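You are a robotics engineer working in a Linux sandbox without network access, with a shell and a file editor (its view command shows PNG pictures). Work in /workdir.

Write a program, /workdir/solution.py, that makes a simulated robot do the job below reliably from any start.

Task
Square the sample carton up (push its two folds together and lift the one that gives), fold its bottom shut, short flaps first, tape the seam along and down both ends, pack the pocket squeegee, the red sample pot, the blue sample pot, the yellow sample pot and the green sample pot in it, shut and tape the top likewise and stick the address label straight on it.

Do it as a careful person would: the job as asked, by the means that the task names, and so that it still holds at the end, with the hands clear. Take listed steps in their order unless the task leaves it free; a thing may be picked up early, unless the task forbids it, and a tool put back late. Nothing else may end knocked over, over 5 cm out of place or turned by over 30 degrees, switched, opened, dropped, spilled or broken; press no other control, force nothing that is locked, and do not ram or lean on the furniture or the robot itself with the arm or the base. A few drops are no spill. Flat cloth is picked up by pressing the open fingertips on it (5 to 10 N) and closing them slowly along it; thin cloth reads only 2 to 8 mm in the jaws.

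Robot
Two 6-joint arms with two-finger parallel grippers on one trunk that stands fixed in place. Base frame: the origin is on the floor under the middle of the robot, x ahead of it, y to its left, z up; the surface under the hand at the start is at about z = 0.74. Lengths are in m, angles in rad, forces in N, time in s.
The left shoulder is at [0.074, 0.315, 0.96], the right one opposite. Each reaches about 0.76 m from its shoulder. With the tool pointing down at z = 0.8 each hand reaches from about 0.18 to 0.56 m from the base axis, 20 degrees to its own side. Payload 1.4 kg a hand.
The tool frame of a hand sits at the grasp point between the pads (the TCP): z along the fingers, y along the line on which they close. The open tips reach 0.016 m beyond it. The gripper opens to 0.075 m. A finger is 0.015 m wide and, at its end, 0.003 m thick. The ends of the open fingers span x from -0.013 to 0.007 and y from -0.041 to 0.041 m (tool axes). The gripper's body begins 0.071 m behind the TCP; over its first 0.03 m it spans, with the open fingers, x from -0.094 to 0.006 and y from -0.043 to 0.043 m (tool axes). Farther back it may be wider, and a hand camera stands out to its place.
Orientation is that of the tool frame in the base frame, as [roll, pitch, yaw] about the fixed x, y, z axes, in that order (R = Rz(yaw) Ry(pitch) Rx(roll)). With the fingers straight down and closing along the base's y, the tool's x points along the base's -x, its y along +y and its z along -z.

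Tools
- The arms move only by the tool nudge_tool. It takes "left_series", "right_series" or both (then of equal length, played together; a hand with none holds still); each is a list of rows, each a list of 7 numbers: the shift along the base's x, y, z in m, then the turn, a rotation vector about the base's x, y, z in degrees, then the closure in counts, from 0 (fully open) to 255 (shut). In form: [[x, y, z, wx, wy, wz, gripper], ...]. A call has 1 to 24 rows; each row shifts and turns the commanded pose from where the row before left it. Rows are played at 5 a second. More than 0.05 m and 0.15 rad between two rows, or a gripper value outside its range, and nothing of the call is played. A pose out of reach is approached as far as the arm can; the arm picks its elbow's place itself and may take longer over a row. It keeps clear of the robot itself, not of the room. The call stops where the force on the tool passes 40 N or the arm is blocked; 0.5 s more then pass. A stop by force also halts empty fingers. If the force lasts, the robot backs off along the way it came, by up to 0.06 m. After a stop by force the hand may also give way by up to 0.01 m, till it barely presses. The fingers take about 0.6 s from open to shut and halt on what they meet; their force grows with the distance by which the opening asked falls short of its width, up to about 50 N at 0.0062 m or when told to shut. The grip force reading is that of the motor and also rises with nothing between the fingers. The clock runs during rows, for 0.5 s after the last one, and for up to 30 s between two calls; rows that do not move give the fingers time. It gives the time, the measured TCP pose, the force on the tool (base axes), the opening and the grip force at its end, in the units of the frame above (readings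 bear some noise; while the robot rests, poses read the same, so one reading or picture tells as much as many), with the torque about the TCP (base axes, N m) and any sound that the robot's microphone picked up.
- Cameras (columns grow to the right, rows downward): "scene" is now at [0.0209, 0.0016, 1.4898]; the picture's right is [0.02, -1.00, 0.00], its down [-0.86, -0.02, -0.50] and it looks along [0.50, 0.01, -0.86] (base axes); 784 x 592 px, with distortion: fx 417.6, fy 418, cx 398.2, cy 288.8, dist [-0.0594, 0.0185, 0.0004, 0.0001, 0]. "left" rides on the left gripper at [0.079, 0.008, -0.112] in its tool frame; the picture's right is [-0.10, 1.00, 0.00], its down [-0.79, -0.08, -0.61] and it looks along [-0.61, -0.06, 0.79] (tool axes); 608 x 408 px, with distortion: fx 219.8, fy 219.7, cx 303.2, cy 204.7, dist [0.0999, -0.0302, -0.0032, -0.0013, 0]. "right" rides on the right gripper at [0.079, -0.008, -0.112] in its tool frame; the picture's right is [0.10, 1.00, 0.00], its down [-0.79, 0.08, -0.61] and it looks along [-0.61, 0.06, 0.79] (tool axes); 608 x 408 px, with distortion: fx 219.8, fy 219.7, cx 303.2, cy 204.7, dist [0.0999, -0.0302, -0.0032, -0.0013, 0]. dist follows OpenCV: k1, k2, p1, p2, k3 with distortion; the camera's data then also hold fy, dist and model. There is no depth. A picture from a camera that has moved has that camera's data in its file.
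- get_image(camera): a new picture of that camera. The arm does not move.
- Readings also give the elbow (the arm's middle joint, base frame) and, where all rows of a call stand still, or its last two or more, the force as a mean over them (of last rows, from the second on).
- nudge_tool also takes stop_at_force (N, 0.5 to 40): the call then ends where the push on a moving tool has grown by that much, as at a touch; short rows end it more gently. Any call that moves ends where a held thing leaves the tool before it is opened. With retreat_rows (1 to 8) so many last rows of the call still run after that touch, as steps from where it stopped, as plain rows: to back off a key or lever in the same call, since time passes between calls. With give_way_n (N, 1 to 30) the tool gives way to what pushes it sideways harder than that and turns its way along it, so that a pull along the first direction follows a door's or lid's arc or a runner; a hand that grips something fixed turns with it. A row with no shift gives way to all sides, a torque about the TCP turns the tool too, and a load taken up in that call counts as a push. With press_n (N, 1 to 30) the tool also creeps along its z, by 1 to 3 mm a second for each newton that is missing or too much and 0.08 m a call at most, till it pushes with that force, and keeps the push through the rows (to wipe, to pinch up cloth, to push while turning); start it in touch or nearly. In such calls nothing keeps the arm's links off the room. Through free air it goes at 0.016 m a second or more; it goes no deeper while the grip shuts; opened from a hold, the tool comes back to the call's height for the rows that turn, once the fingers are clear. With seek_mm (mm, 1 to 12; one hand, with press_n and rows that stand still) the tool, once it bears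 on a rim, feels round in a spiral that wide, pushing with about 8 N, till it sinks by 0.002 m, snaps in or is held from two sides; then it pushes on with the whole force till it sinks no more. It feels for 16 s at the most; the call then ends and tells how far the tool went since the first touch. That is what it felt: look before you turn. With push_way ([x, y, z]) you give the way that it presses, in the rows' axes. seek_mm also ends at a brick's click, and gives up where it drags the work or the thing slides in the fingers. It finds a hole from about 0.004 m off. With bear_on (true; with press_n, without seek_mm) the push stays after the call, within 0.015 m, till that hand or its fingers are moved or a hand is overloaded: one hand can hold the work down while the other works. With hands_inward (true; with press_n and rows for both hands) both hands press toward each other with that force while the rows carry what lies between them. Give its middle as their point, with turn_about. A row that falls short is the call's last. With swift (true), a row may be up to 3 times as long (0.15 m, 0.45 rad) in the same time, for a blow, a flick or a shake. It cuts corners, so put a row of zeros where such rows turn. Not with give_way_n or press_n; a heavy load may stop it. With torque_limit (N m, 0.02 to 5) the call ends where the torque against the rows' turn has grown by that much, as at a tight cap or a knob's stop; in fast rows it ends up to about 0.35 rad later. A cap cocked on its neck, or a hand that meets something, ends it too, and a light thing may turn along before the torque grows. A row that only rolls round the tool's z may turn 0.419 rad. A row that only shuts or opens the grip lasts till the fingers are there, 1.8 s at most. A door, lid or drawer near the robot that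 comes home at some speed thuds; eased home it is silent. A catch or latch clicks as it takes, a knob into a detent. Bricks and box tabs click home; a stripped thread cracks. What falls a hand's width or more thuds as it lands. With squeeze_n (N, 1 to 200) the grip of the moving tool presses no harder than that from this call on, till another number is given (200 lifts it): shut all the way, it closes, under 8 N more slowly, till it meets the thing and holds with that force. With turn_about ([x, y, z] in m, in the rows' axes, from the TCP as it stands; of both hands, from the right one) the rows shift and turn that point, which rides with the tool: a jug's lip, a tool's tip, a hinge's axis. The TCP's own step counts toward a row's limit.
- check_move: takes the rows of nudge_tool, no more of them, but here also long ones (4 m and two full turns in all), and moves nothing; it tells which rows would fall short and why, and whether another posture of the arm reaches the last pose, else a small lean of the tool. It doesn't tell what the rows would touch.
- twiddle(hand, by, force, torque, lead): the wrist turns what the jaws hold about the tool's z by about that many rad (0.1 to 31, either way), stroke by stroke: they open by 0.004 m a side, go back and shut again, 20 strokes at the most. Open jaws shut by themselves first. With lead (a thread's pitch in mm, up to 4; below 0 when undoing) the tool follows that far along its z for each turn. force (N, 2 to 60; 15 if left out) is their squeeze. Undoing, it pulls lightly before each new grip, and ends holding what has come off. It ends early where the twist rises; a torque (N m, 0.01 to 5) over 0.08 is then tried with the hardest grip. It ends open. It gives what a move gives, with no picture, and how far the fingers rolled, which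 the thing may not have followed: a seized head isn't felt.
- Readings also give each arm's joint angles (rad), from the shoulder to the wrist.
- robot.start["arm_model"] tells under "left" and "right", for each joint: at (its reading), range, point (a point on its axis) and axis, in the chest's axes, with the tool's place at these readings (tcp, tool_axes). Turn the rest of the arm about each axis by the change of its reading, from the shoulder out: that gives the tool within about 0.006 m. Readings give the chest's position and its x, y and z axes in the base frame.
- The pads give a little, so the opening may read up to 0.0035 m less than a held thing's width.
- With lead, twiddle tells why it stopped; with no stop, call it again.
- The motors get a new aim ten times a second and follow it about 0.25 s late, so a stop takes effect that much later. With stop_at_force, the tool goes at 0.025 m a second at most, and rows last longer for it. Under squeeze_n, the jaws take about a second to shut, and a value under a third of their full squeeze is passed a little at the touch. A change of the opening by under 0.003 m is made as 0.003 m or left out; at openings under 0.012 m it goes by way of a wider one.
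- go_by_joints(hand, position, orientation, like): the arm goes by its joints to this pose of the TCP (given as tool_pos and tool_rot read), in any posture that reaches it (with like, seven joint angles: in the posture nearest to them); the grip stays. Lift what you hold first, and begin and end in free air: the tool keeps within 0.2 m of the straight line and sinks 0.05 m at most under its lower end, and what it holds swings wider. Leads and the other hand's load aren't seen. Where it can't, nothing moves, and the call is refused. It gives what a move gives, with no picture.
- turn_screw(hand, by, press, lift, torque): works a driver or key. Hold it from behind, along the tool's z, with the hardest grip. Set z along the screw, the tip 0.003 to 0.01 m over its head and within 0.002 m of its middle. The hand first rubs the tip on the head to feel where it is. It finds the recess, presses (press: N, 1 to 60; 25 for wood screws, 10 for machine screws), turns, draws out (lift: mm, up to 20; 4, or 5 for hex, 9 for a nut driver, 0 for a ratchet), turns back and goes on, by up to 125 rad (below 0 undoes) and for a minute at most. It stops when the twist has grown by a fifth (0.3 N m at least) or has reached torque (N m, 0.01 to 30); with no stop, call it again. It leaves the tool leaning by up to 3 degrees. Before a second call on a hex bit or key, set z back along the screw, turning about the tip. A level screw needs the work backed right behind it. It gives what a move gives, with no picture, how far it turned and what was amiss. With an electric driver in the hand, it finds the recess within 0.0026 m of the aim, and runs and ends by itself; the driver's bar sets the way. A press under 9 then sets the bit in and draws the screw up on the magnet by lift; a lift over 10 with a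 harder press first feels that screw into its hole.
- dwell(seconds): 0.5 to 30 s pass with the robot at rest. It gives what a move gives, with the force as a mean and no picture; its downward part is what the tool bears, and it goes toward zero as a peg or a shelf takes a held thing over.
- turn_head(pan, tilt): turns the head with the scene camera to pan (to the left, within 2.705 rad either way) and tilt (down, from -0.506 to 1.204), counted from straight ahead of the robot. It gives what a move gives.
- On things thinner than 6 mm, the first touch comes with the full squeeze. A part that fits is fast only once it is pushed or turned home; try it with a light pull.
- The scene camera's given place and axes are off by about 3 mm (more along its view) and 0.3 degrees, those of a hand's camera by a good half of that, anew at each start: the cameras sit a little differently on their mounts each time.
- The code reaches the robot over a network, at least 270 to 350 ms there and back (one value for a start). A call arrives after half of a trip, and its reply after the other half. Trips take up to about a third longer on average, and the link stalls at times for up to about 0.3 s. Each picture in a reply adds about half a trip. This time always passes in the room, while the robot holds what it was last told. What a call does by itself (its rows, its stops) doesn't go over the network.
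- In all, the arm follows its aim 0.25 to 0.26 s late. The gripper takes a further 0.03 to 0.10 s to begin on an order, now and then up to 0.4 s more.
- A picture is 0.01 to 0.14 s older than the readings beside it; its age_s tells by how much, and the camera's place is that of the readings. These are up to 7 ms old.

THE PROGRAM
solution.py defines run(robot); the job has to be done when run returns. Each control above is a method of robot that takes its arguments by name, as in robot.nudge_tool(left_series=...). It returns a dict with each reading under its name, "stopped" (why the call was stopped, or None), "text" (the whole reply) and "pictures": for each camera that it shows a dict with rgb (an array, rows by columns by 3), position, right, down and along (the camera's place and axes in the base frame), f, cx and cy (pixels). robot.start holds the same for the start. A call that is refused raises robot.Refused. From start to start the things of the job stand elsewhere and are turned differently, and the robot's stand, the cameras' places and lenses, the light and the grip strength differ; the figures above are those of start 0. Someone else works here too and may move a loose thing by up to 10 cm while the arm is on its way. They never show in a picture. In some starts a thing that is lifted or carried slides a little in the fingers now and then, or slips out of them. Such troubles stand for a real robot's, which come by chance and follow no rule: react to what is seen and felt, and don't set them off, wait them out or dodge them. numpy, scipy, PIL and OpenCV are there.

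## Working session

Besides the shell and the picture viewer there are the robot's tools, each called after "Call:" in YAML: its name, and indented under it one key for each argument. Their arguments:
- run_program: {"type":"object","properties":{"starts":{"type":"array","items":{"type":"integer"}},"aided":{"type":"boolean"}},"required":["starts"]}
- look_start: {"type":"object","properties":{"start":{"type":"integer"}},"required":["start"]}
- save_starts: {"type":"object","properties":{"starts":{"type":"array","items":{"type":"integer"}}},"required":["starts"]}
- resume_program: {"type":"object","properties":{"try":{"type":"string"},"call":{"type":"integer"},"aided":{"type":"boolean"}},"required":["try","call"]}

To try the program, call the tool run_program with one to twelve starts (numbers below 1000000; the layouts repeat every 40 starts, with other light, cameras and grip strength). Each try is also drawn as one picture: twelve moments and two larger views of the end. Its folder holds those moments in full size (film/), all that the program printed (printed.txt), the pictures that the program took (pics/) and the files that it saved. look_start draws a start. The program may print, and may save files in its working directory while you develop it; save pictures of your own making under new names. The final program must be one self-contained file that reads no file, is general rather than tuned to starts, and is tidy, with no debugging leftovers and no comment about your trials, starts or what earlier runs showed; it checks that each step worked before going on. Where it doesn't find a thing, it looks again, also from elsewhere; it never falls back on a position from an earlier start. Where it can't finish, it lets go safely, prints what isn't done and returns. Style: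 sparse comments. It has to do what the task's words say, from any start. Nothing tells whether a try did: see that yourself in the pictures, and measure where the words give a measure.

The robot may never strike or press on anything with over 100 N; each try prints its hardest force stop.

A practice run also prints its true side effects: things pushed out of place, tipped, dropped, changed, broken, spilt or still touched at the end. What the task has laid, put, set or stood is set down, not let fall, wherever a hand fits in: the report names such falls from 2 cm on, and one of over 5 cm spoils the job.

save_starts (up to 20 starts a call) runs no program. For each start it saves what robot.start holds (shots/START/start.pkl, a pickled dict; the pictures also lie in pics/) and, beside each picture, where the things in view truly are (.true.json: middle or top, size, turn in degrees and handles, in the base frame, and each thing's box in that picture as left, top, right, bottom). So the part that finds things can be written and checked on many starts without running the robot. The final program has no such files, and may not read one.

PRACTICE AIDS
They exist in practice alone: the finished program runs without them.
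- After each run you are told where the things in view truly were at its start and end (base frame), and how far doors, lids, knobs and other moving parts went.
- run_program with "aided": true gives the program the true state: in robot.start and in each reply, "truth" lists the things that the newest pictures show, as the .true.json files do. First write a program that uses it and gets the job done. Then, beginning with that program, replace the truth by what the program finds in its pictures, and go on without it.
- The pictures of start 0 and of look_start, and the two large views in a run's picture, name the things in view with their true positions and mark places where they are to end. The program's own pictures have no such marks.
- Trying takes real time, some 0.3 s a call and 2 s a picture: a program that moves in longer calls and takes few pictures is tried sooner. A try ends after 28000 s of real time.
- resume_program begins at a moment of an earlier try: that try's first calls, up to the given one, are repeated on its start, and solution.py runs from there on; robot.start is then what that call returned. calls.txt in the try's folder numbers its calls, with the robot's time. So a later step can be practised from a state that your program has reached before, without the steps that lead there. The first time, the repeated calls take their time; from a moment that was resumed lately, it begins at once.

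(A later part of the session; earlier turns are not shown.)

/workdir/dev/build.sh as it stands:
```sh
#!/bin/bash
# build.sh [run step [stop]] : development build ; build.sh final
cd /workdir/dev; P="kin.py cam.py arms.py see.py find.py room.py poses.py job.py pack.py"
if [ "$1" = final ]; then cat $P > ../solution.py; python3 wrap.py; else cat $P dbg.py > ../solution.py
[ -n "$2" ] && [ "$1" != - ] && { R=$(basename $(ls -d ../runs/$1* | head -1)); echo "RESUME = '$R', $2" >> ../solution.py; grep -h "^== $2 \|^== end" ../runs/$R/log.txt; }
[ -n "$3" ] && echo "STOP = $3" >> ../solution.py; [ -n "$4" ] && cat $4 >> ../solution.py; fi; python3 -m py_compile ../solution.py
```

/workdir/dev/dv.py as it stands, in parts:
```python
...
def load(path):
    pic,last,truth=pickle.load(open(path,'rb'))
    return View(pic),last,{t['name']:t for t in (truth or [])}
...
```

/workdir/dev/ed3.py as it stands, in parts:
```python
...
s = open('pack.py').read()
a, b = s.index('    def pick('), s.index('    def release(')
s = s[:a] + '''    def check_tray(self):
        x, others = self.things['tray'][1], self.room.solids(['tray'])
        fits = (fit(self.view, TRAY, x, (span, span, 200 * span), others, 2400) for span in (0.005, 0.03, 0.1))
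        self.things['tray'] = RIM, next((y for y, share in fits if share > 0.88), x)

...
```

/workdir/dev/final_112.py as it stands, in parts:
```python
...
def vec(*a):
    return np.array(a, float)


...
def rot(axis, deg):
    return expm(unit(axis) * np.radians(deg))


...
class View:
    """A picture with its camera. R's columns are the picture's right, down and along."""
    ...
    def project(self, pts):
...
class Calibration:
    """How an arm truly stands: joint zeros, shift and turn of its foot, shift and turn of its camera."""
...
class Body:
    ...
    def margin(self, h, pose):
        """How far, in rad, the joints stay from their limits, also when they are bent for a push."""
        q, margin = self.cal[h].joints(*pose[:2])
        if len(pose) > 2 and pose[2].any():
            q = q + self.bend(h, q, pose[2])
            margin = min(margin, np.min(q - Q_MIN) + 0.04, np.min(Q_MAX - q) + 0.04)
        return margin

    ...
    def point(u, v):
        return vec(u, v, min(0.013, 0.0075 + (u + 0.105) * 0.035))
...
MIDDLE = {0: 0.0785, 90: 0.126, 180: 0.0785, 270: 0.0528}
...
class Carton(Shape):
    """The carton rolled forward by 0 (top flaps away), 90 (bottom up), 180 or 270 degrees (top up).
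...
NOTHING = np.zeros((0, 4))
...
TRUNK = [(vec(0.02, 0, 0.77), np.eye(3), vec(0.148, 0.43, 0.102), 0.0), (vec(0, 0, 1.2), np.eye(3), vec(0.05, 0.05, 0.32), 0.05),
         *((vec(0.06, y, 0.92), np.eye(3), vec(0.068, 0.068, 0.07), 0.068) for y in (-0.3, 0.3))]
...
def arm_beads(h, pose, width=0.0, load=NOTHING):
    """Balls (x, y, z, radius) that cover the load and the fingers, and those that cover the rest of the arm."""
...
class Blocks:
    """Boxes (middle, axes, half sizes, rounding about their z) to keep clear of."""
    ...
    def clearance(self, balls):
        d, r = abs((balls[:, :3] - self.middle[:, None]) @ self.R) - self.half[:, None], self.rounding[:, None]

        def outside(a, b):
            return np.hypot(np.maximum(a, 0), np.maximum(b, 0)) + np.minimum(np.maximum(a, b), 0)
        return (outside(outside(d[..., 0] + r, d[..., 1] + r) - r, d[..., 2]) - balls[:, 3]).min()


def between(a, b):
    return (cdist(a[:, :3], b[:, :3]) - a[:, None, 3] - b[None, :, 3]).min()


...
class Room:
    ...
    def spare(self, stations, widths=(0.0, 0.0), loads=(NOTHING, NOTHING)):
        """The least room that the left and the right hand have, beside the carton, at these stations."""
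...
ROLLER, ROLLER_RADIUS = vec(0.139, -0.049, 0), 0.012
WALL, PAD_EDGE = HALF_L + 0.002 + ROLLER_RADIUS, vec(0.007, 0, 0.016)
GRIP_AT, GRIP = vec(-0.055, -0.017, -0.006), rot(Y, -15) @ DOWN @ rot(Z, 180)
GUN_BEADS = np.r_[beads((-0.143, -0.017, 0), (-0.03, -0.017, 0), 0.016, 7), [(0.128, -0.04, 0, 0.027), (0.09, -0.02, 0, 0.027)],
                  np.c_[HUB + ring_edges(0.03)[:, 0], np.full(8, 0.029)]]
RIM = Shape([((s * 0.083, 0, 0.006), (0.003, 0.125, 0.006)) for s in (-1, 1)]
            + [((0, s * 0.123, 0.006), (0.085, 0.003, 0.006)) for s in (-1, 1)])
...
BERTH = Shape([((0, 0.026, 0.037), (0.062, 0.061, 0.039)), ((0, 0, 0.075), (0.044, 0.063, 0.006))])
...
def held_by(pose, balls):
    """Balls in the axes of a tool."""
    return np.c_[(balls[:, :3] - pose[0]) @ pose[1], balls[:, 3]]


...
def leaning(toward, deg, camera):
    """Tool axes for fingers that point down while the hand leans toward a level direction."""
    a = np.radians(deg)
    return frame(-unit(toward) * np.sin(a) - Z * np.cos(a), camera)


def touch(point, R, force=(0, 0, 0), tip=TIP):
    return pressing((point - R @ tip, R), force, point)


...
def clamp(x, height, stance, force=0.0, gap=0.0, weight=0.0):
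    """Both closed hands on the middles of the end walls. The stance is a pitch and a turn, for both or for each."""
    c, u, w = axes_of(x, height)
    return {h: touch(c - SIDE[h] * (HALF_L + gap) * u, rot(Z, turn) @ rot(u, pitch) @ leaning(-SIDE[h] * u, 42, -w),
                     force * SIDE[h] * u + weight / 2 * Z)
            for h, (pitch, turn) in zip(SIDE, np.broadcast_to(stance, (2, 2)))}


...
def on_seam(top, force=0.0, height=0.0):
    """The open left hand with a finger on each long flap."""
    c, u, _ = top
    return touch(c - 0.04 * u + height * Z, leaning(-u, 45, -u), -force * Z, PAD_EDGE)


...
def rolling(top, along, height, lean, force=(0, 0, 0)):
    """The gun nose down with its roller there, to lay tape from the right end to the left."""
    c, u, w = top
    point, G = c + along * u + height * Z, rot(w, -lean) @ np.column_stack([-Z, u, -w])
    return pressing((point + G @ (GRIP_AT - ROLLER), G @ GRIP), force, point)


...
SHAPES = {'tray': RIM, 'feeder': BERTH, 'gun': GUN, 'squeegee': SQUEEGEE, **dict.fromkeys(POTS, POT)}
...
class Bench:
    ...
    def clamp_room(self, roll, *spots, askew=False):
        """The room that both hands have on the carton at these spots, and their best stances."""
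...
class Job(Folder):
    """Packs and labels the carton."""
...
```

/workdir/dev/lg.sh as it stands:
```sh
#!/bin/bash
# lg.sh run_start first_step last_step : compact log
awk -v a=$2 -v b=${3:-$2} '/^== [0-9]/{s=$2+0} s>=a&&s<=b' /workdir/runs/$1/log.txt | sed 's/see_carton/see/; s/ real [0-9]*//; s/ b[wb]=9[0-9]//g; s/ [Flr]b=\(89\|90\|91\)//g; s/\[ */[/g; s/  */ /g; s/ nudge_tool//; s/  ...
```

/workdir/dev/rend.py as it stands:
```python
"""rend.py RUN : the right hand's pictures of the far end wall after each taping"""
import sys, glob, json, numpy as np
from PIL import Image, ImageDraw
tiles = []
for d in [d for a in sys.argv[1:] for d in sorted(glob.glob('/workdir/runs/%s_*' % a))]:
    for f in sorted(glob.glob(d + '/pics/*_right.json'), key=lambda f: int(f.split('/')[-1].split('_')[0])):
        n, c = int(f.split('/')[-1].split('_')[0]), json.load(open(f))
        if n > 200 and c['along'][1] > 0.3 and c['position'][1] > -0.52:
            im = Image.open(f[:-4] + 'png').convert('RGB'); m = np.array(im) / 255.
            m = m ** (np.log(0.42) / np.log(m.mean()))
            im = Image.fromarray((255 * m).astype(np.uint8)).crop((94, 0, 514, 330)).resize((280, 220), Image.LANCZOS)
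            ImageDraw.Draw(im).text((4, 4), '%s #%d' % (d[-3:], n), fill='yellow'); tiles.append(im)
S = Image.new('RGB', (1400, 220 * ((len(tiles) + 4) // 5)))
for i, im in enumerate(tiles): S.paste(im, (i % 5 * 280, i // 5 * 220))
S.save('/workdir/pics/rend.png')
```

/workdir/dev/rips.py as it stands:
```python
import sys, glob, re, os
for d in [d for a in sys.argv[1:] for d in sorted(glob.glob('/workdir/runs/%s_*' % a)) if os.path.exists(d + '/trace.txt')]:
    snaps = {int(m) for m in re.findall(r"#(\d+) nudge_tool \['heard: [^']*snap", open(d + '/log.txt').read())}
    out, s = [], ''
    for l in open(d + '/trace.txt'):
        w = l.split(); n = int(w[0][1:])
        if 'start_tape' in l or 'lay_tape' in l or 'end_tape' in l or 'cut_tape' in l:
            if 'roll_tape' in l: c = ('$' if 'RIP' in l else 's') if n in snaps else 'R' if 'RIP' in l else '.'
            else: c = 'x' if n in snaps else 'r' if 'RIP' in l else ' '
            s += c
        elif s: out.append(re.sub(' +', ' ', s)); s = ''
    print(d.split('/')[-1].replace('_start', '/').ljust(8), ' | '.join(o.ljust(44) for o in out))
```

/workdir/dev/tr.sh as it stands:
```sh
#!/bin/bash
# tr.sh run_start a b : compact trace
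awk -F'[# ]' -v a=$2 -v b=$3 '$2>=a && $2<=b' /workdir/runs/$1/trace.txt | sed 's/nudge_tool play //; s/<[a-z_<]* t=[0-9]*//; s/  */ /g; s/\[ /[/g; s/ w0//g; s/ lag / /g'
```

View /workdir/pics/ends112.png

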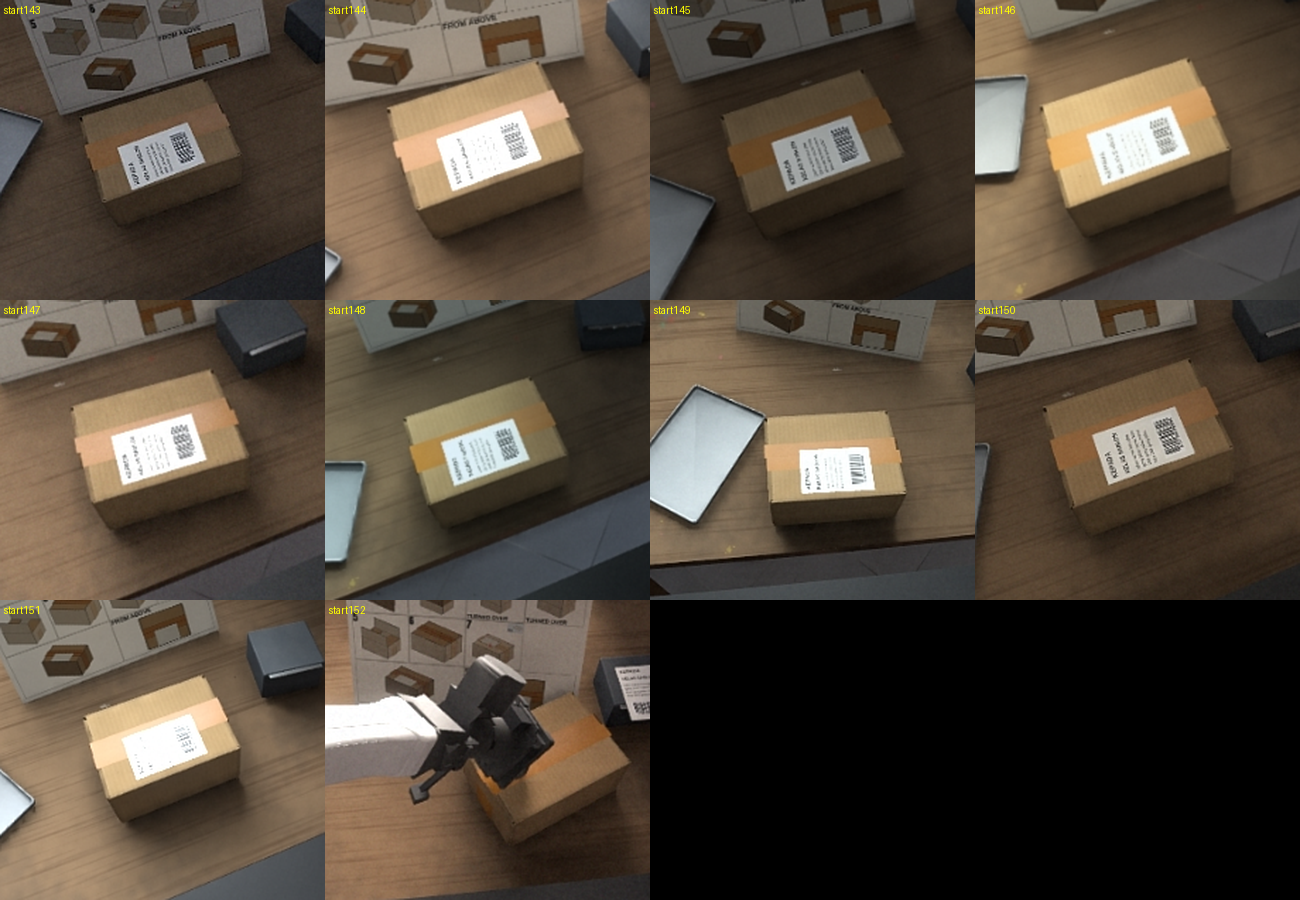

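View /workdir/pics/mid112.png

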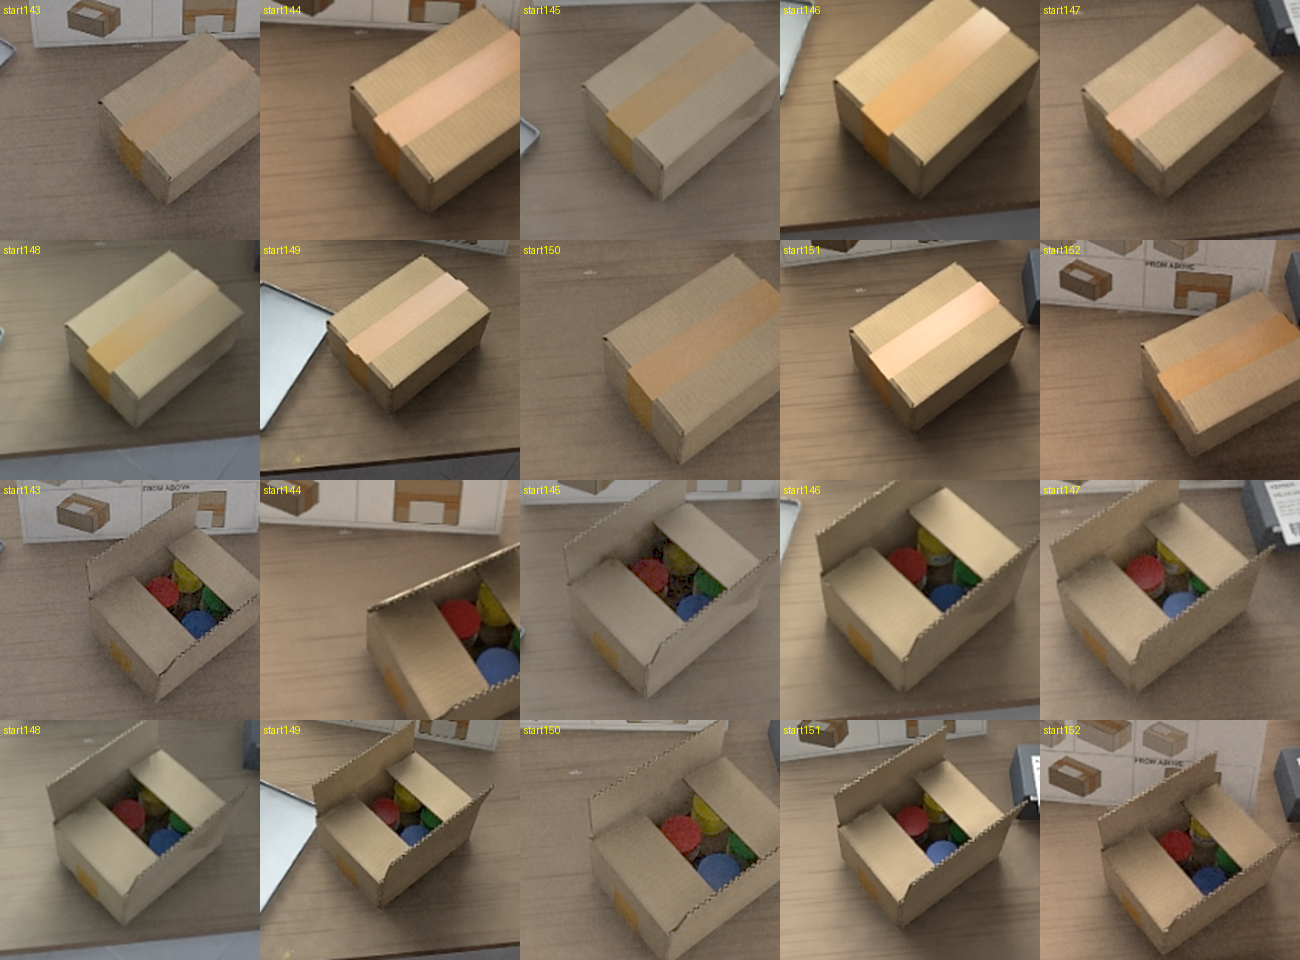

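View /workdir/pics/rend.png

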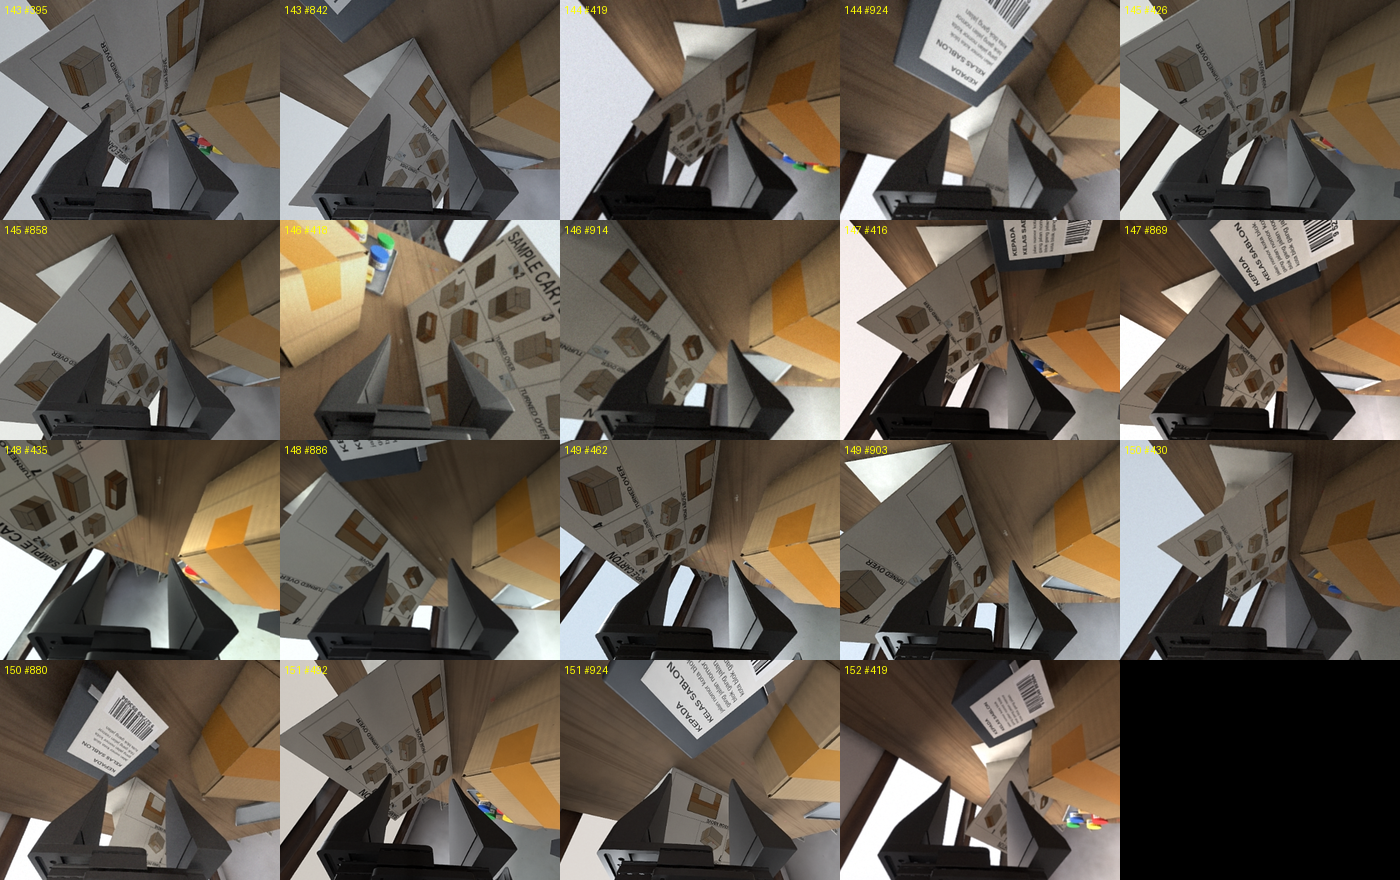

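```bash
cd /workdir/dev; sed -i 's/crop((94, 0, 514, 330)).resize((280, 220)/resize((280, 220)/' rend.py; cat > inside.py <<'E'
"""inside.py RUN : the packed carton before its top is shut"""
import sys, glob, json, numpy as np
from PIL import Image, ImageDraw
import final_112 as F
tiles = []
for d in [d for a in sys.argv[1:] for d in sorted(glob.glob('/workdir/runs/%s_*' % a))]:
    num = lambda f: int(f.split('/')[-1].split('_')[0])
    last = max(map(num, glob.glob(d + '/pics/*_left.png')))
    fs = sorted((f for f in glob.glob(d + '/pics/*_scene.png') if num(f) > last), key=num)
    if len(fs) < 2: continue
    f = fs[1]; c = json.load(open(f[:-3] + 'json')); c['rgb'] = np.array(Image.open(f).convert('RGB'))
    x, y = F.View(c).project(F.vec(0.39, -0.03, 0.8)).astype(int)
    m = c['rgb'][y - 100:y + 100, x - 150:x + 150] / 255.; m = m ** (np.log(0.5) / np.log(m.mean()))
    im = Image.fromarray((255 * m).astype(np.uint8)).resize((345, 230), Image.LANCZOS); ImageDraw.Draw(im).text((4, 4), d[-3:], fill='yellow'); tiles.append(im)
S = Image.new('RGB', (1380, 230 * ((len(tiles) + 3) // 4)))
for i, im in enumerate(tiles): S.paste(im, (i % 4 * 345, i // 4 * 230))
S.save('/workdir/pics/inside.png')
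E
python3 inside.py 112; python3 - <<'E'
from PIL import Image
S = Image.open('/workdir/pics/inside.png'); T = Image.new('RGB', (1380, 920)); T.paste(S)
for i, f in enumerate(('143/pics/842', '150/pics/880', '151/pics/924')):
    T.paste(Image.open('/workdir/runs/112_start%s_right.png' % f).convert('RGB').resize((345, 230)).point(lambda v: 255 * (v / 255) ** .7), (345 * i, 690))
T.save('/workdir/pics/inside.png')
E
awk '$1>=789 && $1<=846 {printf "%d:%.1f%s ", $1, $2-t, ($4=="nudge_tool"?"":$4)} {t=$2}' ../runs/112_start152/calls.txt; echo; grep -n "go_by" ../runs/112_start1{4,5}?/calls.txt | sed 's/.*start//; s/.calls.txt:[0-9]*//' | awk '{printf "%s ", $1}'
```

```text
789:1.8 790:1.4 791:1.8 792:1.0 793:1.9 794:1.4 795:1.1go_by_joints 796:4.5 797:4.2 798:3.8 799:2.4 800:1.2 801:1.0 802:1.0 803:1.2 804:1.1 805:2.6 806:1.7 807:4.2 808:3.5 809:3.2 810:0.3get_image 811:15.5turn_head 812:0.3get_image 813:1.4 814:3.5 815:3.2 816:0.3get_image 817:2.3 818:1.0 819:1.2 820:1.0 821:1.1 822:2.2 823:2.1 824:1.5turn_head 825:0.3get_image 826:2.4 827:5.3 828:0.3get_image 829:1.4 830:1.0 831:1.4 832:1.5 833:1.2 834:1.8 835:1.8 836:1.8 837:1.2 838:0.4get_image 839:4.6 840:3.5 841:3.0 842:1.0 843:1.0 844:1.7 845:2.0 846:1.2 
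147:843 147:845 150:492 150:651 152:795 152:878 152:957 152:1035 
```

View /workdir/pics/inside.png

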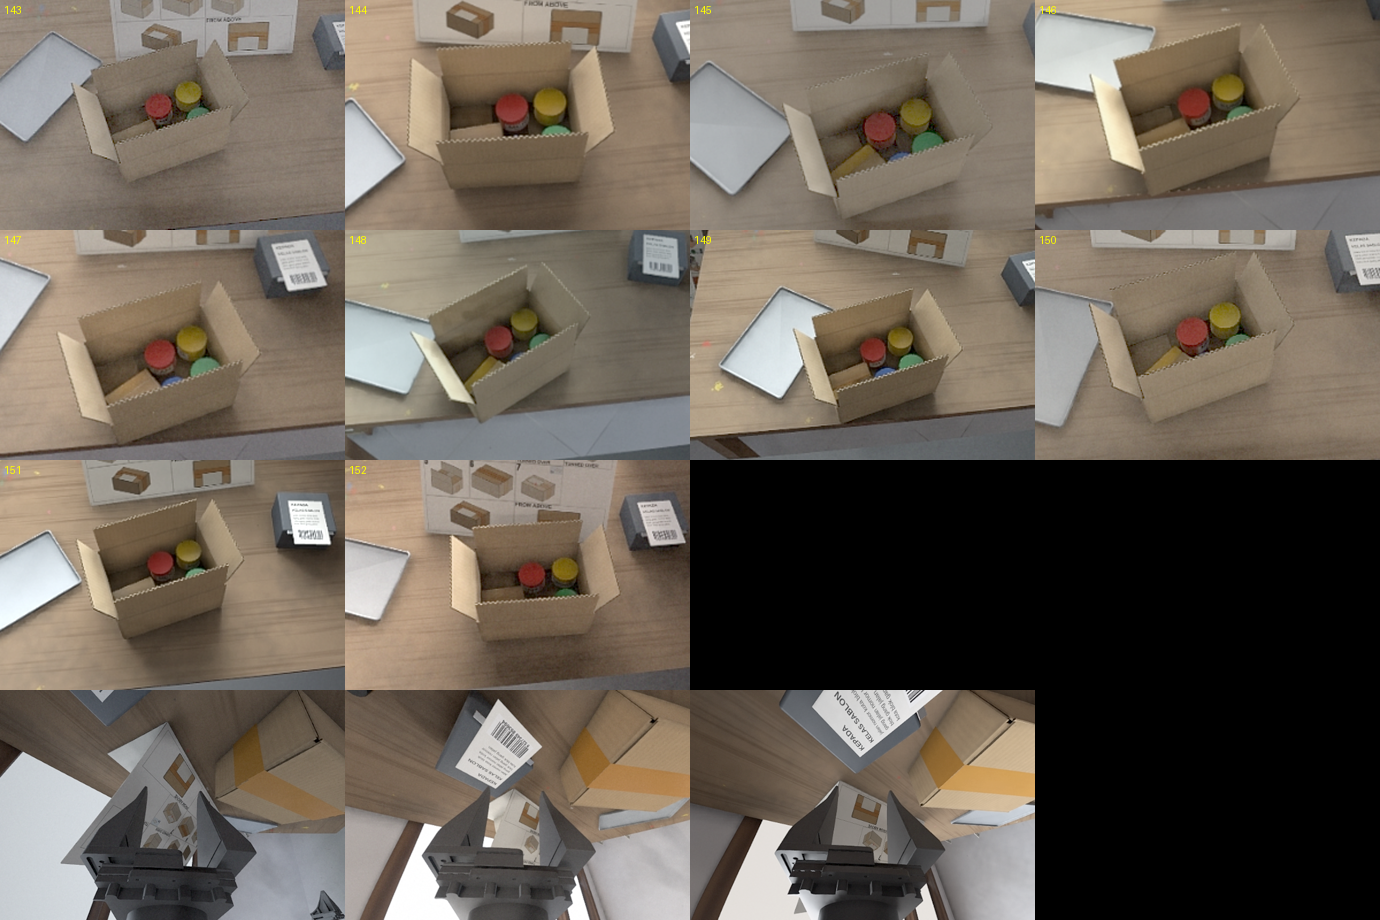

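```bash
cd /workdir/dev; for r in "152 735 797" "147 775 850" "143 745 830" "150 480 496" "150 640 655"; do set -- $r; echo "== $1"; awk -v a=$2 -v b=$3 '$1>=a && $1<=b {printf "%s%.1f%s ", ($1%10==0?"["$1"]":""), $2-t, ($4=="nudge_tool"?"":substr($4,1,5))} {t=$2}' ../runs/112_start$1/calls.txt; echo; done; ./build.sh - 0 16
```

```text
== 152
1.1 1.0 1.2 2.3 2.1 [740]1.5turn_ 0.3get_i 2.8 5.3 0.3get_i 1.4 1.0 1.7 1.4 1.6 [750]1.8 2.0 1.7 1.0 0.3get_i 4.7 3.4 3.0 1.1 1.0 [760]1.6 1.8 1.2 1.3 1.2 1.2 1.8 2.4 1.1 1.0 [770]1.8 2.0 1.4 1.5 1.4 1.4 4.0 1.2 2.7 1.0 [780]1.0 1.4 1.4 1.2 1.1 1.6 1.6 1.7 1.8 1.8 [790]1.4 1.8 1.0 1.9 1.4 1.1go_by 4.5 4.2 
== 147
1.1 1.7 1.9 1.3 1.5 [780]1.2 1.3 2.0 2.5 1.1 1.9 2.3 1.5 1.5 1.5 [790]1.5 3.7 1.4 2.9 1.1 1.5 1.4 1.4 1.1 1.7 [800]1.6 1.7 1.7 1.9 1.5 2.7 1.1 2.4 1.1 1.5 [810]1.4 1.4 1.3 1.3 1.2 1.5 1.5 4.5 2.5 1.9 [820]2.7 1.7 3.6 3.5 2.3 1.4 1.1 1.3 1.3 1.9 [830]1.8 3.5 3.3 0.4get_i 4.1 0.4get_i 3.3 1.6 4.6 0.4get_i [840]2.6 1.2 1.8 1.0go_by 4.6 1.1go_by 3.7 0.4get_i 2.1 4.7 [850]0.4get_i 
== 143
1.7 1.9 1.3 1.4 1.3 [750]1.3 2.1 2.2 1.1 1.0 1.9 2.1 1.5 1.4 1.5 [760]1.4 4.1 1.4 2.7 1.1 1.0 1.6 1.5 1.2 1.1 [770]1.7 1.7 1.6 1.7 1.7 1.4 2.5 1.0 1.1 2.4 [780]1.1 1.0 1.5 1.4 1.3 1.3 1.2 1.2 1.5 1.5 [790]4.5 2.4 1.8 2.7 1.9 3.6 3.4 2.2 1.3 1.0 [800]1.1 1.4 1.0 2.0 1.9 5.7 0.3get_i 6.1 0.3get_i 5.0 [810]1.6 5.2 0.4get_i 2.3 1.0 1.0 3.9 2.1 2.1 2.0 [820]3.2 1.5 3.5 0.4get_i 2.5turn_ 0.4get_i 1.6 4.1 0.3get_i 2.2 [830]1.0 
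== 150
[480]3.3 4.5 0.3get_i 2.0 1.0 1.1 1.2 1.0 3.3 2.2 [490]1.1 1.5 1.0go_by 4.5 1.6turn_ 0.4get_i 3.4turn_ 
== 150
[640]1.2 1.0 1.4 1.6 1.6 1.9 3.2 4.6 0.3get_i 3.2 [650]1.0 1.1go_by 4.3 0.3get_i 1.5 1.0 
```

Call:
run_program:
  starts: [152,147]
  aided: true

```text
start 152: the program ran to its end; ended at 2385 s after 1102 calls; force stops 0; side effects: none; picture: runs/113_start152/film.png
truly, at the start (base frame, m): sample carton middle [0.33, 0.002, 0.742], turned -100.0 degrees; pocket squeegee middle [0.433, 0.28, 0.755], turned -16.0 degrees; sample carton inside top [0.286, 0.01, 0.818], turned -100.0 degrees; red sample pot middle [0.419, 0.369, 0.765], turned -31.0 degrees; blue sample pot middle [0.5, 0.341, 0.765], turned -22.0 degrees; yellow sample pot middle [0.447, 0.449, 0.765], turned -13.0 degrees; green sample pot middle [0.528, 0.421, 0.765], turned -4.0 degrees; address label middle [0.484, -0.35, 0.815], turned -90.0 degrees; sample carton left bottom flap middle [0.252, 0.047, 0.748], turned to 0.0 degrees (shut 90.0, open 0.0); sample carton front bottom flap middle [0.242, 0.018, 0.742], turned to 0.0 degrees (shut 90.0, open 0.0); sample carton left wall middle [0.335, 0.031, 0.748], turned to 2.0 degrees (shut 90.0, open 0.0); sample carton back bottom flap middle [0.215, -0.13, 0.751], turned to 0.0 degrees (shut 90.0, open 0.0); sample carton back wall middle [0.302, -0.146, 0.751], turned to 178.0 degrees (shut 90.0, open 0.0); sample carton left top flap middle [0.419, 0.016, 0.748], turned to 0.0 degrees (shut 90.0, open 0.0); sample carton front top flap middle [0.417, -0.015, 0.742], turned to 0.0 degrees (shut 90.0, open 0.0); sample carton back top flap middle [0.39, -0.162, 0.751], turned to 0.0 degrees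 (shut 90.0, open 0.0)
truly, at the end (base frame, m): green sample pot middle [0.365, -0.22, 0.768], turned -90.0 degrees; address label middle [0.484, -0.35, 0.815], turned -90.0 degrees; red tape gun middle [0.363, -0.496, 0.769], turned 16.0 degrees; goods tray middle [0.459, 0.355, 0.746], turned -19.0 degrees; sample carton right wall middle [0.403, -0.247, 0.792], turned to 87.5 degrees (shut 90.0, open 0.0); sample carton right top flap middle [0.387, -0.212, 0.839], turned to 90.0 degrees (shut 90.0, open 0.0); label feeder middle [0.51, -0.35, 0.777], turned -90.0 degrees; sample carton back top flap middle [0.329, -0.165, 0.843], turned to 90.3 degrees (shut 90.0, open 0.0); sample carton back wall middle [0.293, -0.179, 0.792], turned to 92.5 degrees (shut 90.0, open 0.0); sample carton front top flap middle [0.398, -0.13, 0.843], turned to 90.3 degrees (shut 90.0, open 0.0)
truly, parts that move: sample carton left bottom flap turns from 90 (shut) to 0 (open) degrees: 0 at the start, 0 to 150 on the way, 89.7 at the end; sample carton front bottom flap turns from 90 (shut) to 0 (open) degrees: 0 at the start, -1 to 90.4 on the way, 90 at the end; sample carton left wall turns from 90 (shut) to 0 (open) degrees: 2 at the start, 2 to 135 on the way, 87.5 at the end; sample carton back bottom flap turns from 90 (shut) to 0 (open) degrees: 0 at the start, 0 to 90.4 on the way, 90 at the end; sample carton back wall turns from 90 (shut) to 0 (open) degrees: 178 at the start, 45 to 178 on the way, 92.5 at the end; sample carton left top flap turns from 90 (shut) to 0 (open) degrees: 0 at the start, -48.5 to 151.1 on the way, 91.7 at the end; sample carton front top flap turns from 90 (shut) to 0 (open) degrees: 0 at the start, -12.6 to 90.4 on the way, 90.3 at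 the end; sample carton back top flap turns from 90 (shut) to 0 (open) degrees: 0 at the start, -23.3 to 90.3 on the way, 90.3 at the end

start 147: the program ran to its end; ended at 1918 s after 865 calls; force stops 0; side effects: none; picture: runs/113_start147/film.png
truly, at the start (base frame, m): sample carton middle [0.413, 0.071, 0.742], turned -111.0 degrees; pocket squeegee middle [0.46, 0.379, 0.755], turned -115.0 degrees; sample carton inside top [0.372, 0.088, 0.818], turned -111.0 degrees; red sample pot middle [0.55, 0.38, 0.765], turned -130.0 degrees; blue sample pot middle [0.51, 0.304, 0.765], turned -121.0 degrees; yellow sample pot middle [0.625, 0.34, 0.765], turned -112.0 degrees; green sample pot middle [0.585, 0.264, 0.765], turned -103.0 degrees; address label middle [0.534, -0.291, 0.815], turned -86.0 degrees; sample carton back bottom flap middle [0.276, -0.036, 0.751], turned to 0.0 degrees (shut 90.0, open 0.0); sample carton back wall middle [0.359, -0.068, 0.751], turned to 178.0 degrees (shut 90.0, open 0.0); sample carton front bottom flap middle [0.331, 0.104, 0.742], turned to 0.0 degrees (shut 90.0, open 0.0); sample carton left bottom flap middle [0.345, 0.13, 0.748], turned to 0.0 degrees (shut 90.0, open 0.0); sample carton back top flap middle [0.442, -0.1, 0.751], turned to 0.0 degrees (shut 90.0, open 0.0); sample carton left wall middle [0.424, 0.1, 0.748], turned to 2.0 degrees (shut 90.0, open 0.0); sample carton front top flap middle [0.496, 0.039, 0.742], turned to 0.0 degrees (shut 90.0, open 0.0); sample carton left top flap middle [0.504, 0.069, 0.748], turned to 0.0 degrees (shut 90.0, open 0.0)
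truly, at the end (base frame, m): green sample pot middle [0.446, -0.151, 0.768], turned -154.0 degrees; address label middle [0.534, -0.291, 0.815], turned -86.0 degrees; red tape gun middle [0.442, -0.478, 0.769], turned 25.0 degrees; goods tray middle [0.53, 0.342, 0.746], turned -118.0 degrees; label feeder middle [0.56, -0.289, 0.777], turned -86.0 degrees
truly, parts that move: sample carton back bottom flap turns from 90 (shut) to 0 (open) degrees: 0 at the start, 0 to 90.4 on the way, 90 at the end; sample carton back wall turns from 90 (shut) to 0 (open) degrees: 178 at the start, 45 to 178 on the way, 91.1 at the end; sample carton front bottom flap turns from 90 (shut) to 0 (open) degrees: 0 at the start, -0.3 to 90.4 on the way, 90 at the end; sample carton left bottom flap turns from 90 (shut) to 0 (open) degrees: 0 at the start, 0 to 149.5 on the way, 89.7 at the end; sample carton back top flap turns from 90 (shut) to 0 (open) degrees: 0 at the start, -20.9 to 90.4 on the way, 90.3 at the end; sample carton left wall turns from 90 (shut) to 0 (open) degrees: 2 at the start, 2 to 135 on the way, 88.9 at the end; sample carton front top flap turns from 90 (shut) to 0 (open) degrees: 0 at the start, -14 to 90.4 on the way, 90.3 at the end; sample carton left top flap turns from 90 (shut) to 0 (open) degrees: 0 at the start, -49.7 to 150.4 on the way, 91.3 at the end
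```

```bash
cd /workdir/dev; cp ../solution.py dbg_113.py; cp final_112.py ../solution.py; W=260 ./lg.sh 113_start152 13 16 | head -24 | cut -c1-260; grep -h "arranged" ../runs/113_start152/log.txt | head -8; python3 rips.py 113; n=$(grep -m1 TROUBLE ../runs/113_start152/log.txt | sed 's/.*#\([0-9]*\).*/\1/'); ./tr.sh 113_start152 $((n-8)) $((n+3)) | cut -c1-150; W=200 ./lg.sh 113_start147 15 16 | cut -c1-160; grep "^==" ../runs/113_start152/log.txt | tail -3
```

```text
== 13 fold the short top flaps call 604 t=1316
 arranged [354 -53 -93.2] need 23 stand 23 clamp 32
 #620 see [354 -53 -93.4 88.1 -5 -26 -5 -27] 0.79 | T rt=-27 rw=88
 arranged [354 -53 -93.4] need 58 stand 22 clamp 31
 #633 see [344 -50 -93.2 88.1 -5 103 -5 88] 0.70 | T rt=78 rw=88
== 14 fold the long top flaps call 633 t=1404
 #648 see [365 -105 -58.4 88.1 -5 88 -5 88] 0.75 | T [372 -100 792] -148.8 bt=-11 rt=78 rw=88
 arranged [365 -105 -58.4] need 0 stand -7 clamp 9
 #677 see [365 -105 -58.3 88.1 -9 88 49 88] 0.79 | T [368 -103 792] -146.9 bt=-11 rt=85 rw=88
 arranged [365 -105 -58.3] need 1 stand -8 clamp 8
 #709 see [366 -104 -58.5 88.1 54 88 54 88] 0.85 | T [368 -102 792] -146.6 bt=51 rt=89 rw=88
== 15 tape the top call 709 t=1585
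 #725 see [363 -136 -64.9 88.1 54 88 54 88] 0.80 | T [364 -134 792] -153.3 bt=51 rt=89 rw=88
 #739 see [362 -148 -67.1 88.1 54 88 54 88] 0.82 | T [364 -146 792] -154.9 bt=50 Ft=53 rt=89 rw=88
 arranged [362 -148 -67.1] need -7 stand -8 clamp 0
 search gun [360 -496 16.8] err [-2 -1 1.8]
 #750 hover gun [362 -497 15.2] err [0 -2 0.2] 1.04
 #754 see [361 -148 -67.2 88.1 54 88 54 88] 0.83 | T [364 -146 792] -154.9 bt=50 Ft=53 lt=92 rt=89 rw=88
 #757 still_there 0.82
 #768 see [361 -148 -67.9 88.1 90 88 90 88] 0.95 | T [364 -146 792] -67.4 bt=90 Ft=90 lt=92 lw=88 rt=90 rw=88
 #777 ['heard: snap, rip']
 #803 ['right: row 6 (row 6: the arm would meet the other arm; short by 0.009 m and 0.0 rad)']
 #804 ['right: row 1 (row 1: the arm would meet the other arm; short by 0.01 m and 0.0 rad)']
 ** #804 TROUBLE a pose is out of reach play<move<glide<lay_tape<tape<attempt
  arranged [344 -58 -94.4] need 7 stand 16 clamp 17
  arranged [343 -61 -94.8] need 7 stand 19 clamp 15
  arranged [345 -144 -93.3] need 7 stand 7 clamp 22
  arranged [345 -144 -93.3] need 7 stand 7 clamp 22
  arranged [345 -144 -93.3] need 7 stand 7 clamp 22
  arranged [355 -7 -98.0] need 44 stand 23 clamp 31
  arranged [356 -193 -64.2] need 9 stand 14 clamp 18
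  arranged [354 -195 -64.1] need 9 stand 13 clamp 18
113/147   . .RRR R..RRR .RRRRRR R R.R..s              |  .r.$RR R..RRR .RRR.RR .rR.R$..             
113/152   . .RRR R..RRR .RRRRRR .rR.R.s.              |  .r.$R. R..RRR .RRRRRR                       |  .r.$RR R..RRR .RRRRRR                       |  .r.$.R R..RRR RRRRRRR                       |  .r$..R R..RRR .RRRRR.r                     
#796 roll_tape | l [390 -48 853] [-2 2 -2] 1d F [1 -1 10] | r [366 -142 1055] [0 2 2] 1d F [-2 -1 5] w22 
#797 roll_tape | l [390 -48 853] [-2 2 -2] 1d F [-1 -1 11] | r [356 -118 1053] [0 0 1] 0d F [0 -2 5] w22 RIP
#798 roll_tape | l [390 -48 853] [-2 2 -2] 1d F [0 1 10] | r [345 -94 1051] [0 -2 0] 0d F [-2 -3 3] w22 RIP
#799 roll_tape | l [390 -48 853] [-2 2 -2] 1d F [0 0 10] | r [333 -65 1049] [-1 -1 0] 1d F [-1 -1 7] w22 RIP
#800 roll_tape | l [390 -48 853] [-2 2 -2] 1d F [-1 -1 10] | r [322 -37 1046] [-1 0 0] 0d F [1 -2 5] w22 RIP
#801 roll_tape | l [390 -48 853] [-2 2 -2] 1d F [0 0 10] | r [311 -10 1043] [0 0 0] 0d F [1 -2 5] w22 RIP
#802 roll_tape | l [390 -48 853] [-2 2 -2] 1d F [0 0 10] | r [303 13 1040] [0 1 0] 0d F [1 -3 3] w22 RIP
#803 glide | l [390 -48 853] [-2 2 -2] 1d F [-1 -1 10] | r [297 32 1043] [9 -17 3] 1d F [1 -2 -4] w22 
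#804 glide | l [390 -48 853] [-2 2 -2] 1d F [-1 -1 10] | r [297 32 1043] [9 -17 3] 1d F [1 -2 -4] w22 
#805 let_go | l [387 -48 858] [-3 0 6] 1d F [0 0 -1] | r [297 32 1043] [0 0 0] 0d F [0 -2 -5] w22 
#806 rise | l [386 -48 933] [-3 0 0] 1d F [-3 0 -3] | r [297 32 1043] [0 0 0] 0d F [0 -2 -5] w22 
#807 go_by_joints anchor return_gun | l [387 -47 933] [-3 0 0] 1d F [0 1 -2] | r [294 35 1033] [-3 3 -10] 2d F [0 -1 -1] w22 
== 15 tape the top call 754 t=1702
 !! #765 put<carry<arrange right margin 0.03 at 2/3 j4
 #768 see [420 -75 -53.8 89.5 54 88 54 88] 0.86 | T bt=52
 arranged [420 -75 -53.8] need 6 stand 46 clamp 2
 search gun [445 -474 27.9] err [-4 3 0.9]
 #779 hover gun [449 -477 26.9] err [-0 0 -0.1] 1.02
 #783 see [420 -75 -53.7 89.5 54 88 54 88] 0.85 | T [422 -75 792] -143.0 bt=52 rt=88
 #786 still_there 0.81
 #797 see [419 -74 -54.4 89.5 90 88 90 88] 1.04 | T bt=90 Ft=90 lt=91 lw=89 rt=90
 #805 ['heard: snap, rip']
 #842 ['heard: snap, rip']
 #862 see [419 -74 -54.1 89.5 90 88 90 88] 0.84 | T 
 taped 1.0
 #862 tab scene True [32 43 49 50 53 54 53 51 51 53]
 #864 tab right True [78 78 79 79 77 78 77 78 77 79]
== end call 865 t=1918
== 13 fold the short top flaps call 604 t=1316 real 1212
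== 14 fold the long top flaps call 633 t=1404 real 1308
== 15 tape the top call 709 t=1585 real 1532
```

```bash
cd /workdir/dev; cat > z8.py <<'E'
import sys, glob, pickle, os, json
from final_112 import *
from PIL import Image
class Fake:
    Refused = RuntimeError
    start = pickle.load(open(sorted(glob.glob('/workdir/shots/*/start.pkl'))[0], 'rb'))
def state(f):
    job = Job(Fake()); b = job.body
    d, cal, _, _, more, things, room = pickle.load(open('/workdir/runs/%s.pkl' % f, 'rb'))
    b.__dict__.update(d); job.__dict__.update(more); job.room.__dict__.update(room)
    b.cal = {h: Calibration(h, x) for h, x in cal.items()}
    job.things.update({k: (SHAPES[k] if r is None else Carton(r), x) for k, (r, x) in things.items()})
    b.pose = b.aim; return job
def corner(top, s, ww, head=144, lean=61, cam=49):
    c, u, w = top
    return touch(c + s * u + ww * w, leaning(rot(Z, head) @ u, lean, rot(Z, head + cam) @ u), -10.5 * Z, vec(0.004, 0, 0.016))
if __name__ == '__main__':
    job = state('113_start152/state_15'); load = held_by((GRIP_AT, GRIP), GUN_BEADS); r = ROLLER_RADIUS
    blocks = Blocks(job.room.blocks(['carton']))
    for spot in ((0.361, -0.148, -67.9), (0.366, -0.104, -58.5)):
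        top = job.top(vec(*spot)); u = top[1]
        ws = [(-0.105, r + 0.008, 32), (-WALL - 0.008, r + 0.002, 33), (-WALL - 0.008, -0.002, 38), (-WALL - 0.006, -0.012, 45), (-WALL, -0.058, 47, 4 * u), (-WALL - 0.02, -0.05, 30), (-WALL - 0.02, 0, 22), (-WALL - 0.015, 0.06, 15)]
        print(spot, 'early', [round(1000 * job.room.spare([{'left': on_seam(top, 18), 'right': rolling(top, *w)}], (0.036, 0.024), (NOTHING, load))) for w in ((WALL + 0.015, -0.055, 5), (WALL, 0.018, 8), (0.025, r, 15, -8 * Z))])
        for a in ((-0.07, 0.054), (-0.07, 0.054, 144, 66), (-0.085, 0.06), (-0.085, 0.06, 144, 66), (-0.085, 0.06, 138, 66), (-0.07, 0.054, 138, 61), (-0.07, 0.054, 138, 66), (-0.07, 0.054, 132, 66), (-0.07, 0.054, 150, 66)):
            pose = corner(top, *a); L = np.concatenate(arm_beads('left', pose))
            print(a, [round(1000 * between(L, np.concatenate(arm_beads('right', rolling(top, *w), 0.024, load)))) for w in ws], 'margin %.2f blocks %.0f' % (job.body.margin('left', pose), 1000 * blocks.clearance(L)))
    job = state('113_start147/state_16'); x = job.carton; print(x, job.things['feeder'][1], job.room.poster)
    for askew in (False, True):
        room, st = job.clamp_room(270, x, askew=askew); print(room, st)
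        for h, pose in clamp(x, MIDDLE[270], st, 0, 0.02).items():
            L = np.concatenate(arm_beads(h, pose))
            print(h, 'margin %.2f poster %.0f feeder %.0f trunk %.0f tray %.0f' % (job.body.margin(h, pose), *(1000 * Blocks(b).clearance(L) for b in (job.room.poster, BERTH.blocks(job.things['feeder'][1]), TRUNK, RIM.blocks(job.things['tray'][1])))))
E
OMP_NUM_THREADS=1 python3 z8.py; ls ../runs/112_start147/pics | grep "^8[6-9].*png" | tr '\n' ' '; python3 - <<'E'
from PIL import Image
import glob
fs = [f for f in sorted(glob.glob('/workdir/runs/112_start147/pics/8[6-9]*_scene.png'))][:4]
S = Image.new('RGB', (1400, 1000))
for i, f in enumerate(fs): S.paste(Image.open(f).convert('RGB').crop((130, 80, 730, 508)).resize((700, 500)).point(lambda v: 255 * (v / 255) ** .7), (i % 2 * 700, i // 2 * 500))
S.save('/workdir/pics/z4.png')
E
```

```text
(0.361, -0.148, -67.9) early [-4, 41, 27]
(-0.07, 0.054) [19, -2, -10, 0, 33, 12, 26, 56] margin 0.53 blocks 27
(-0.07, 0.054, 144, 66) [25, 3, -7, -1, 35, 14, 33, 60] margin 0.44 blocks 24
(-0.085, 0.06) [28, 6, -1, 6, 44, 21, 35, 59] margin 0.51 blocks 27
(-0.085, 0.06, 144, 66) [34, 12, 2, 5, 41, 23, 42, 63] margin 0.43 blocks 24
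(-0.085, 0.06, 138, 66) [32, 12, 1, 4, 40, 21, 39, 67] margin 0.39 blocks -0
(-0.07, 0.054, 138, 61) [17, -2, -10, -3, 37, 11, 24, 56] margin 0.49 blocks 5
(-0.07, 0.054, 138, 66) [24, 4, -7, -3, 34, 13, 31, 63] margin 0.40 blocks -1
(-0.07, 0.054, 132, 66) [26, 5, -10, -10, 23, 7, 32, 60] margin 0.37 blocks -22
(-0.07, 0.054, 150, 66) [28, 5, -5, -3, 22, 13, 35, 54] margin 0.50 blocks 48
(0.366, -0.104, -58.5) early [17, 26, 23]
(-0.07, 0.054) [30, 14, 15, 28, 33, 33, 36, 56] margin 0.57 blocks 55
(-0.07, 0.054, 144, 66) [35, 18, 16, 27, 35, 34, 42, 60] margin 0.48 blocks 54
(-0.085, 0.06) [38, 22, 22, 32, 45, 41, 44, 59] margin 0.55 blocks 56
(-0.085, 0.06, 144, 66) [41, 26, 24, 32, 47, 41, 49, 63] margin 0.46 blocks 55
(-0.085, 0.06, 138, 66) [41, 27, 26, 36, 49, 45, 48, 67] margin 0.41 blocks 49
(-0.07, 0.054, 138, 61) [28, 14, 16, 31, 46, 36, 35, 60] margin 0.51 blocks 50
(-0.07, 0.054, 138, 66) [33, 19, 19, 31, 48, 38, 40, 64] margin 0.43 blocks 47
(-0.07, 0.054, 132, 66) [33, 18, 19, 32, 56, 38, 39, 64] margin 0.39 blocks 22
(-0.07, 0.054, 150, 66) [36, 18, 12, 19, 22, 31, 42, 54] margin 0.56 blocks 56
[ 4.19366437e-01 -7.38230802e-02 -5.41186120e+01  8.94871067e+01
  9.00000000e+01  9.00000000e+01  9.00000000e+01  9.00000000e+01] [  0.53093351  -0.28928926 -87.05293117] [(array([ 0.70374682, -0.04344407,  0.87005323]), array([[ 4.39951130e-02, -9.64990565e-01,  2.58568443e-01],
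       [ 9.99031746e-01,  4.24960159e-02, -1.13867731e-02],
       [-1.75686817e-18,  2.58819045e-01,  9.65925826e-01]]), array([0.21 , 0.02 , 0.145]), 0.0)]
0.004102233972000358 ((15, 0), (15, 0))
left margin 0.54 poster 303 feeder 295 trunk 18 tray 201
right margin 0.02 poster 6 feeder 6 trunk 54 tray 391
0.004102233972000358 ((15, 0), (15, 0))
left margin 0.54 poster 303 feeder 295 trunk 18 tray 201
right margin 0.02 poster 6 feeder 6 trunk 54 tray 391
867_scene.png 869_right.png 873_scene.png 881_scene.png 884_scene.png 895_scene.png 897_scene.png 
```

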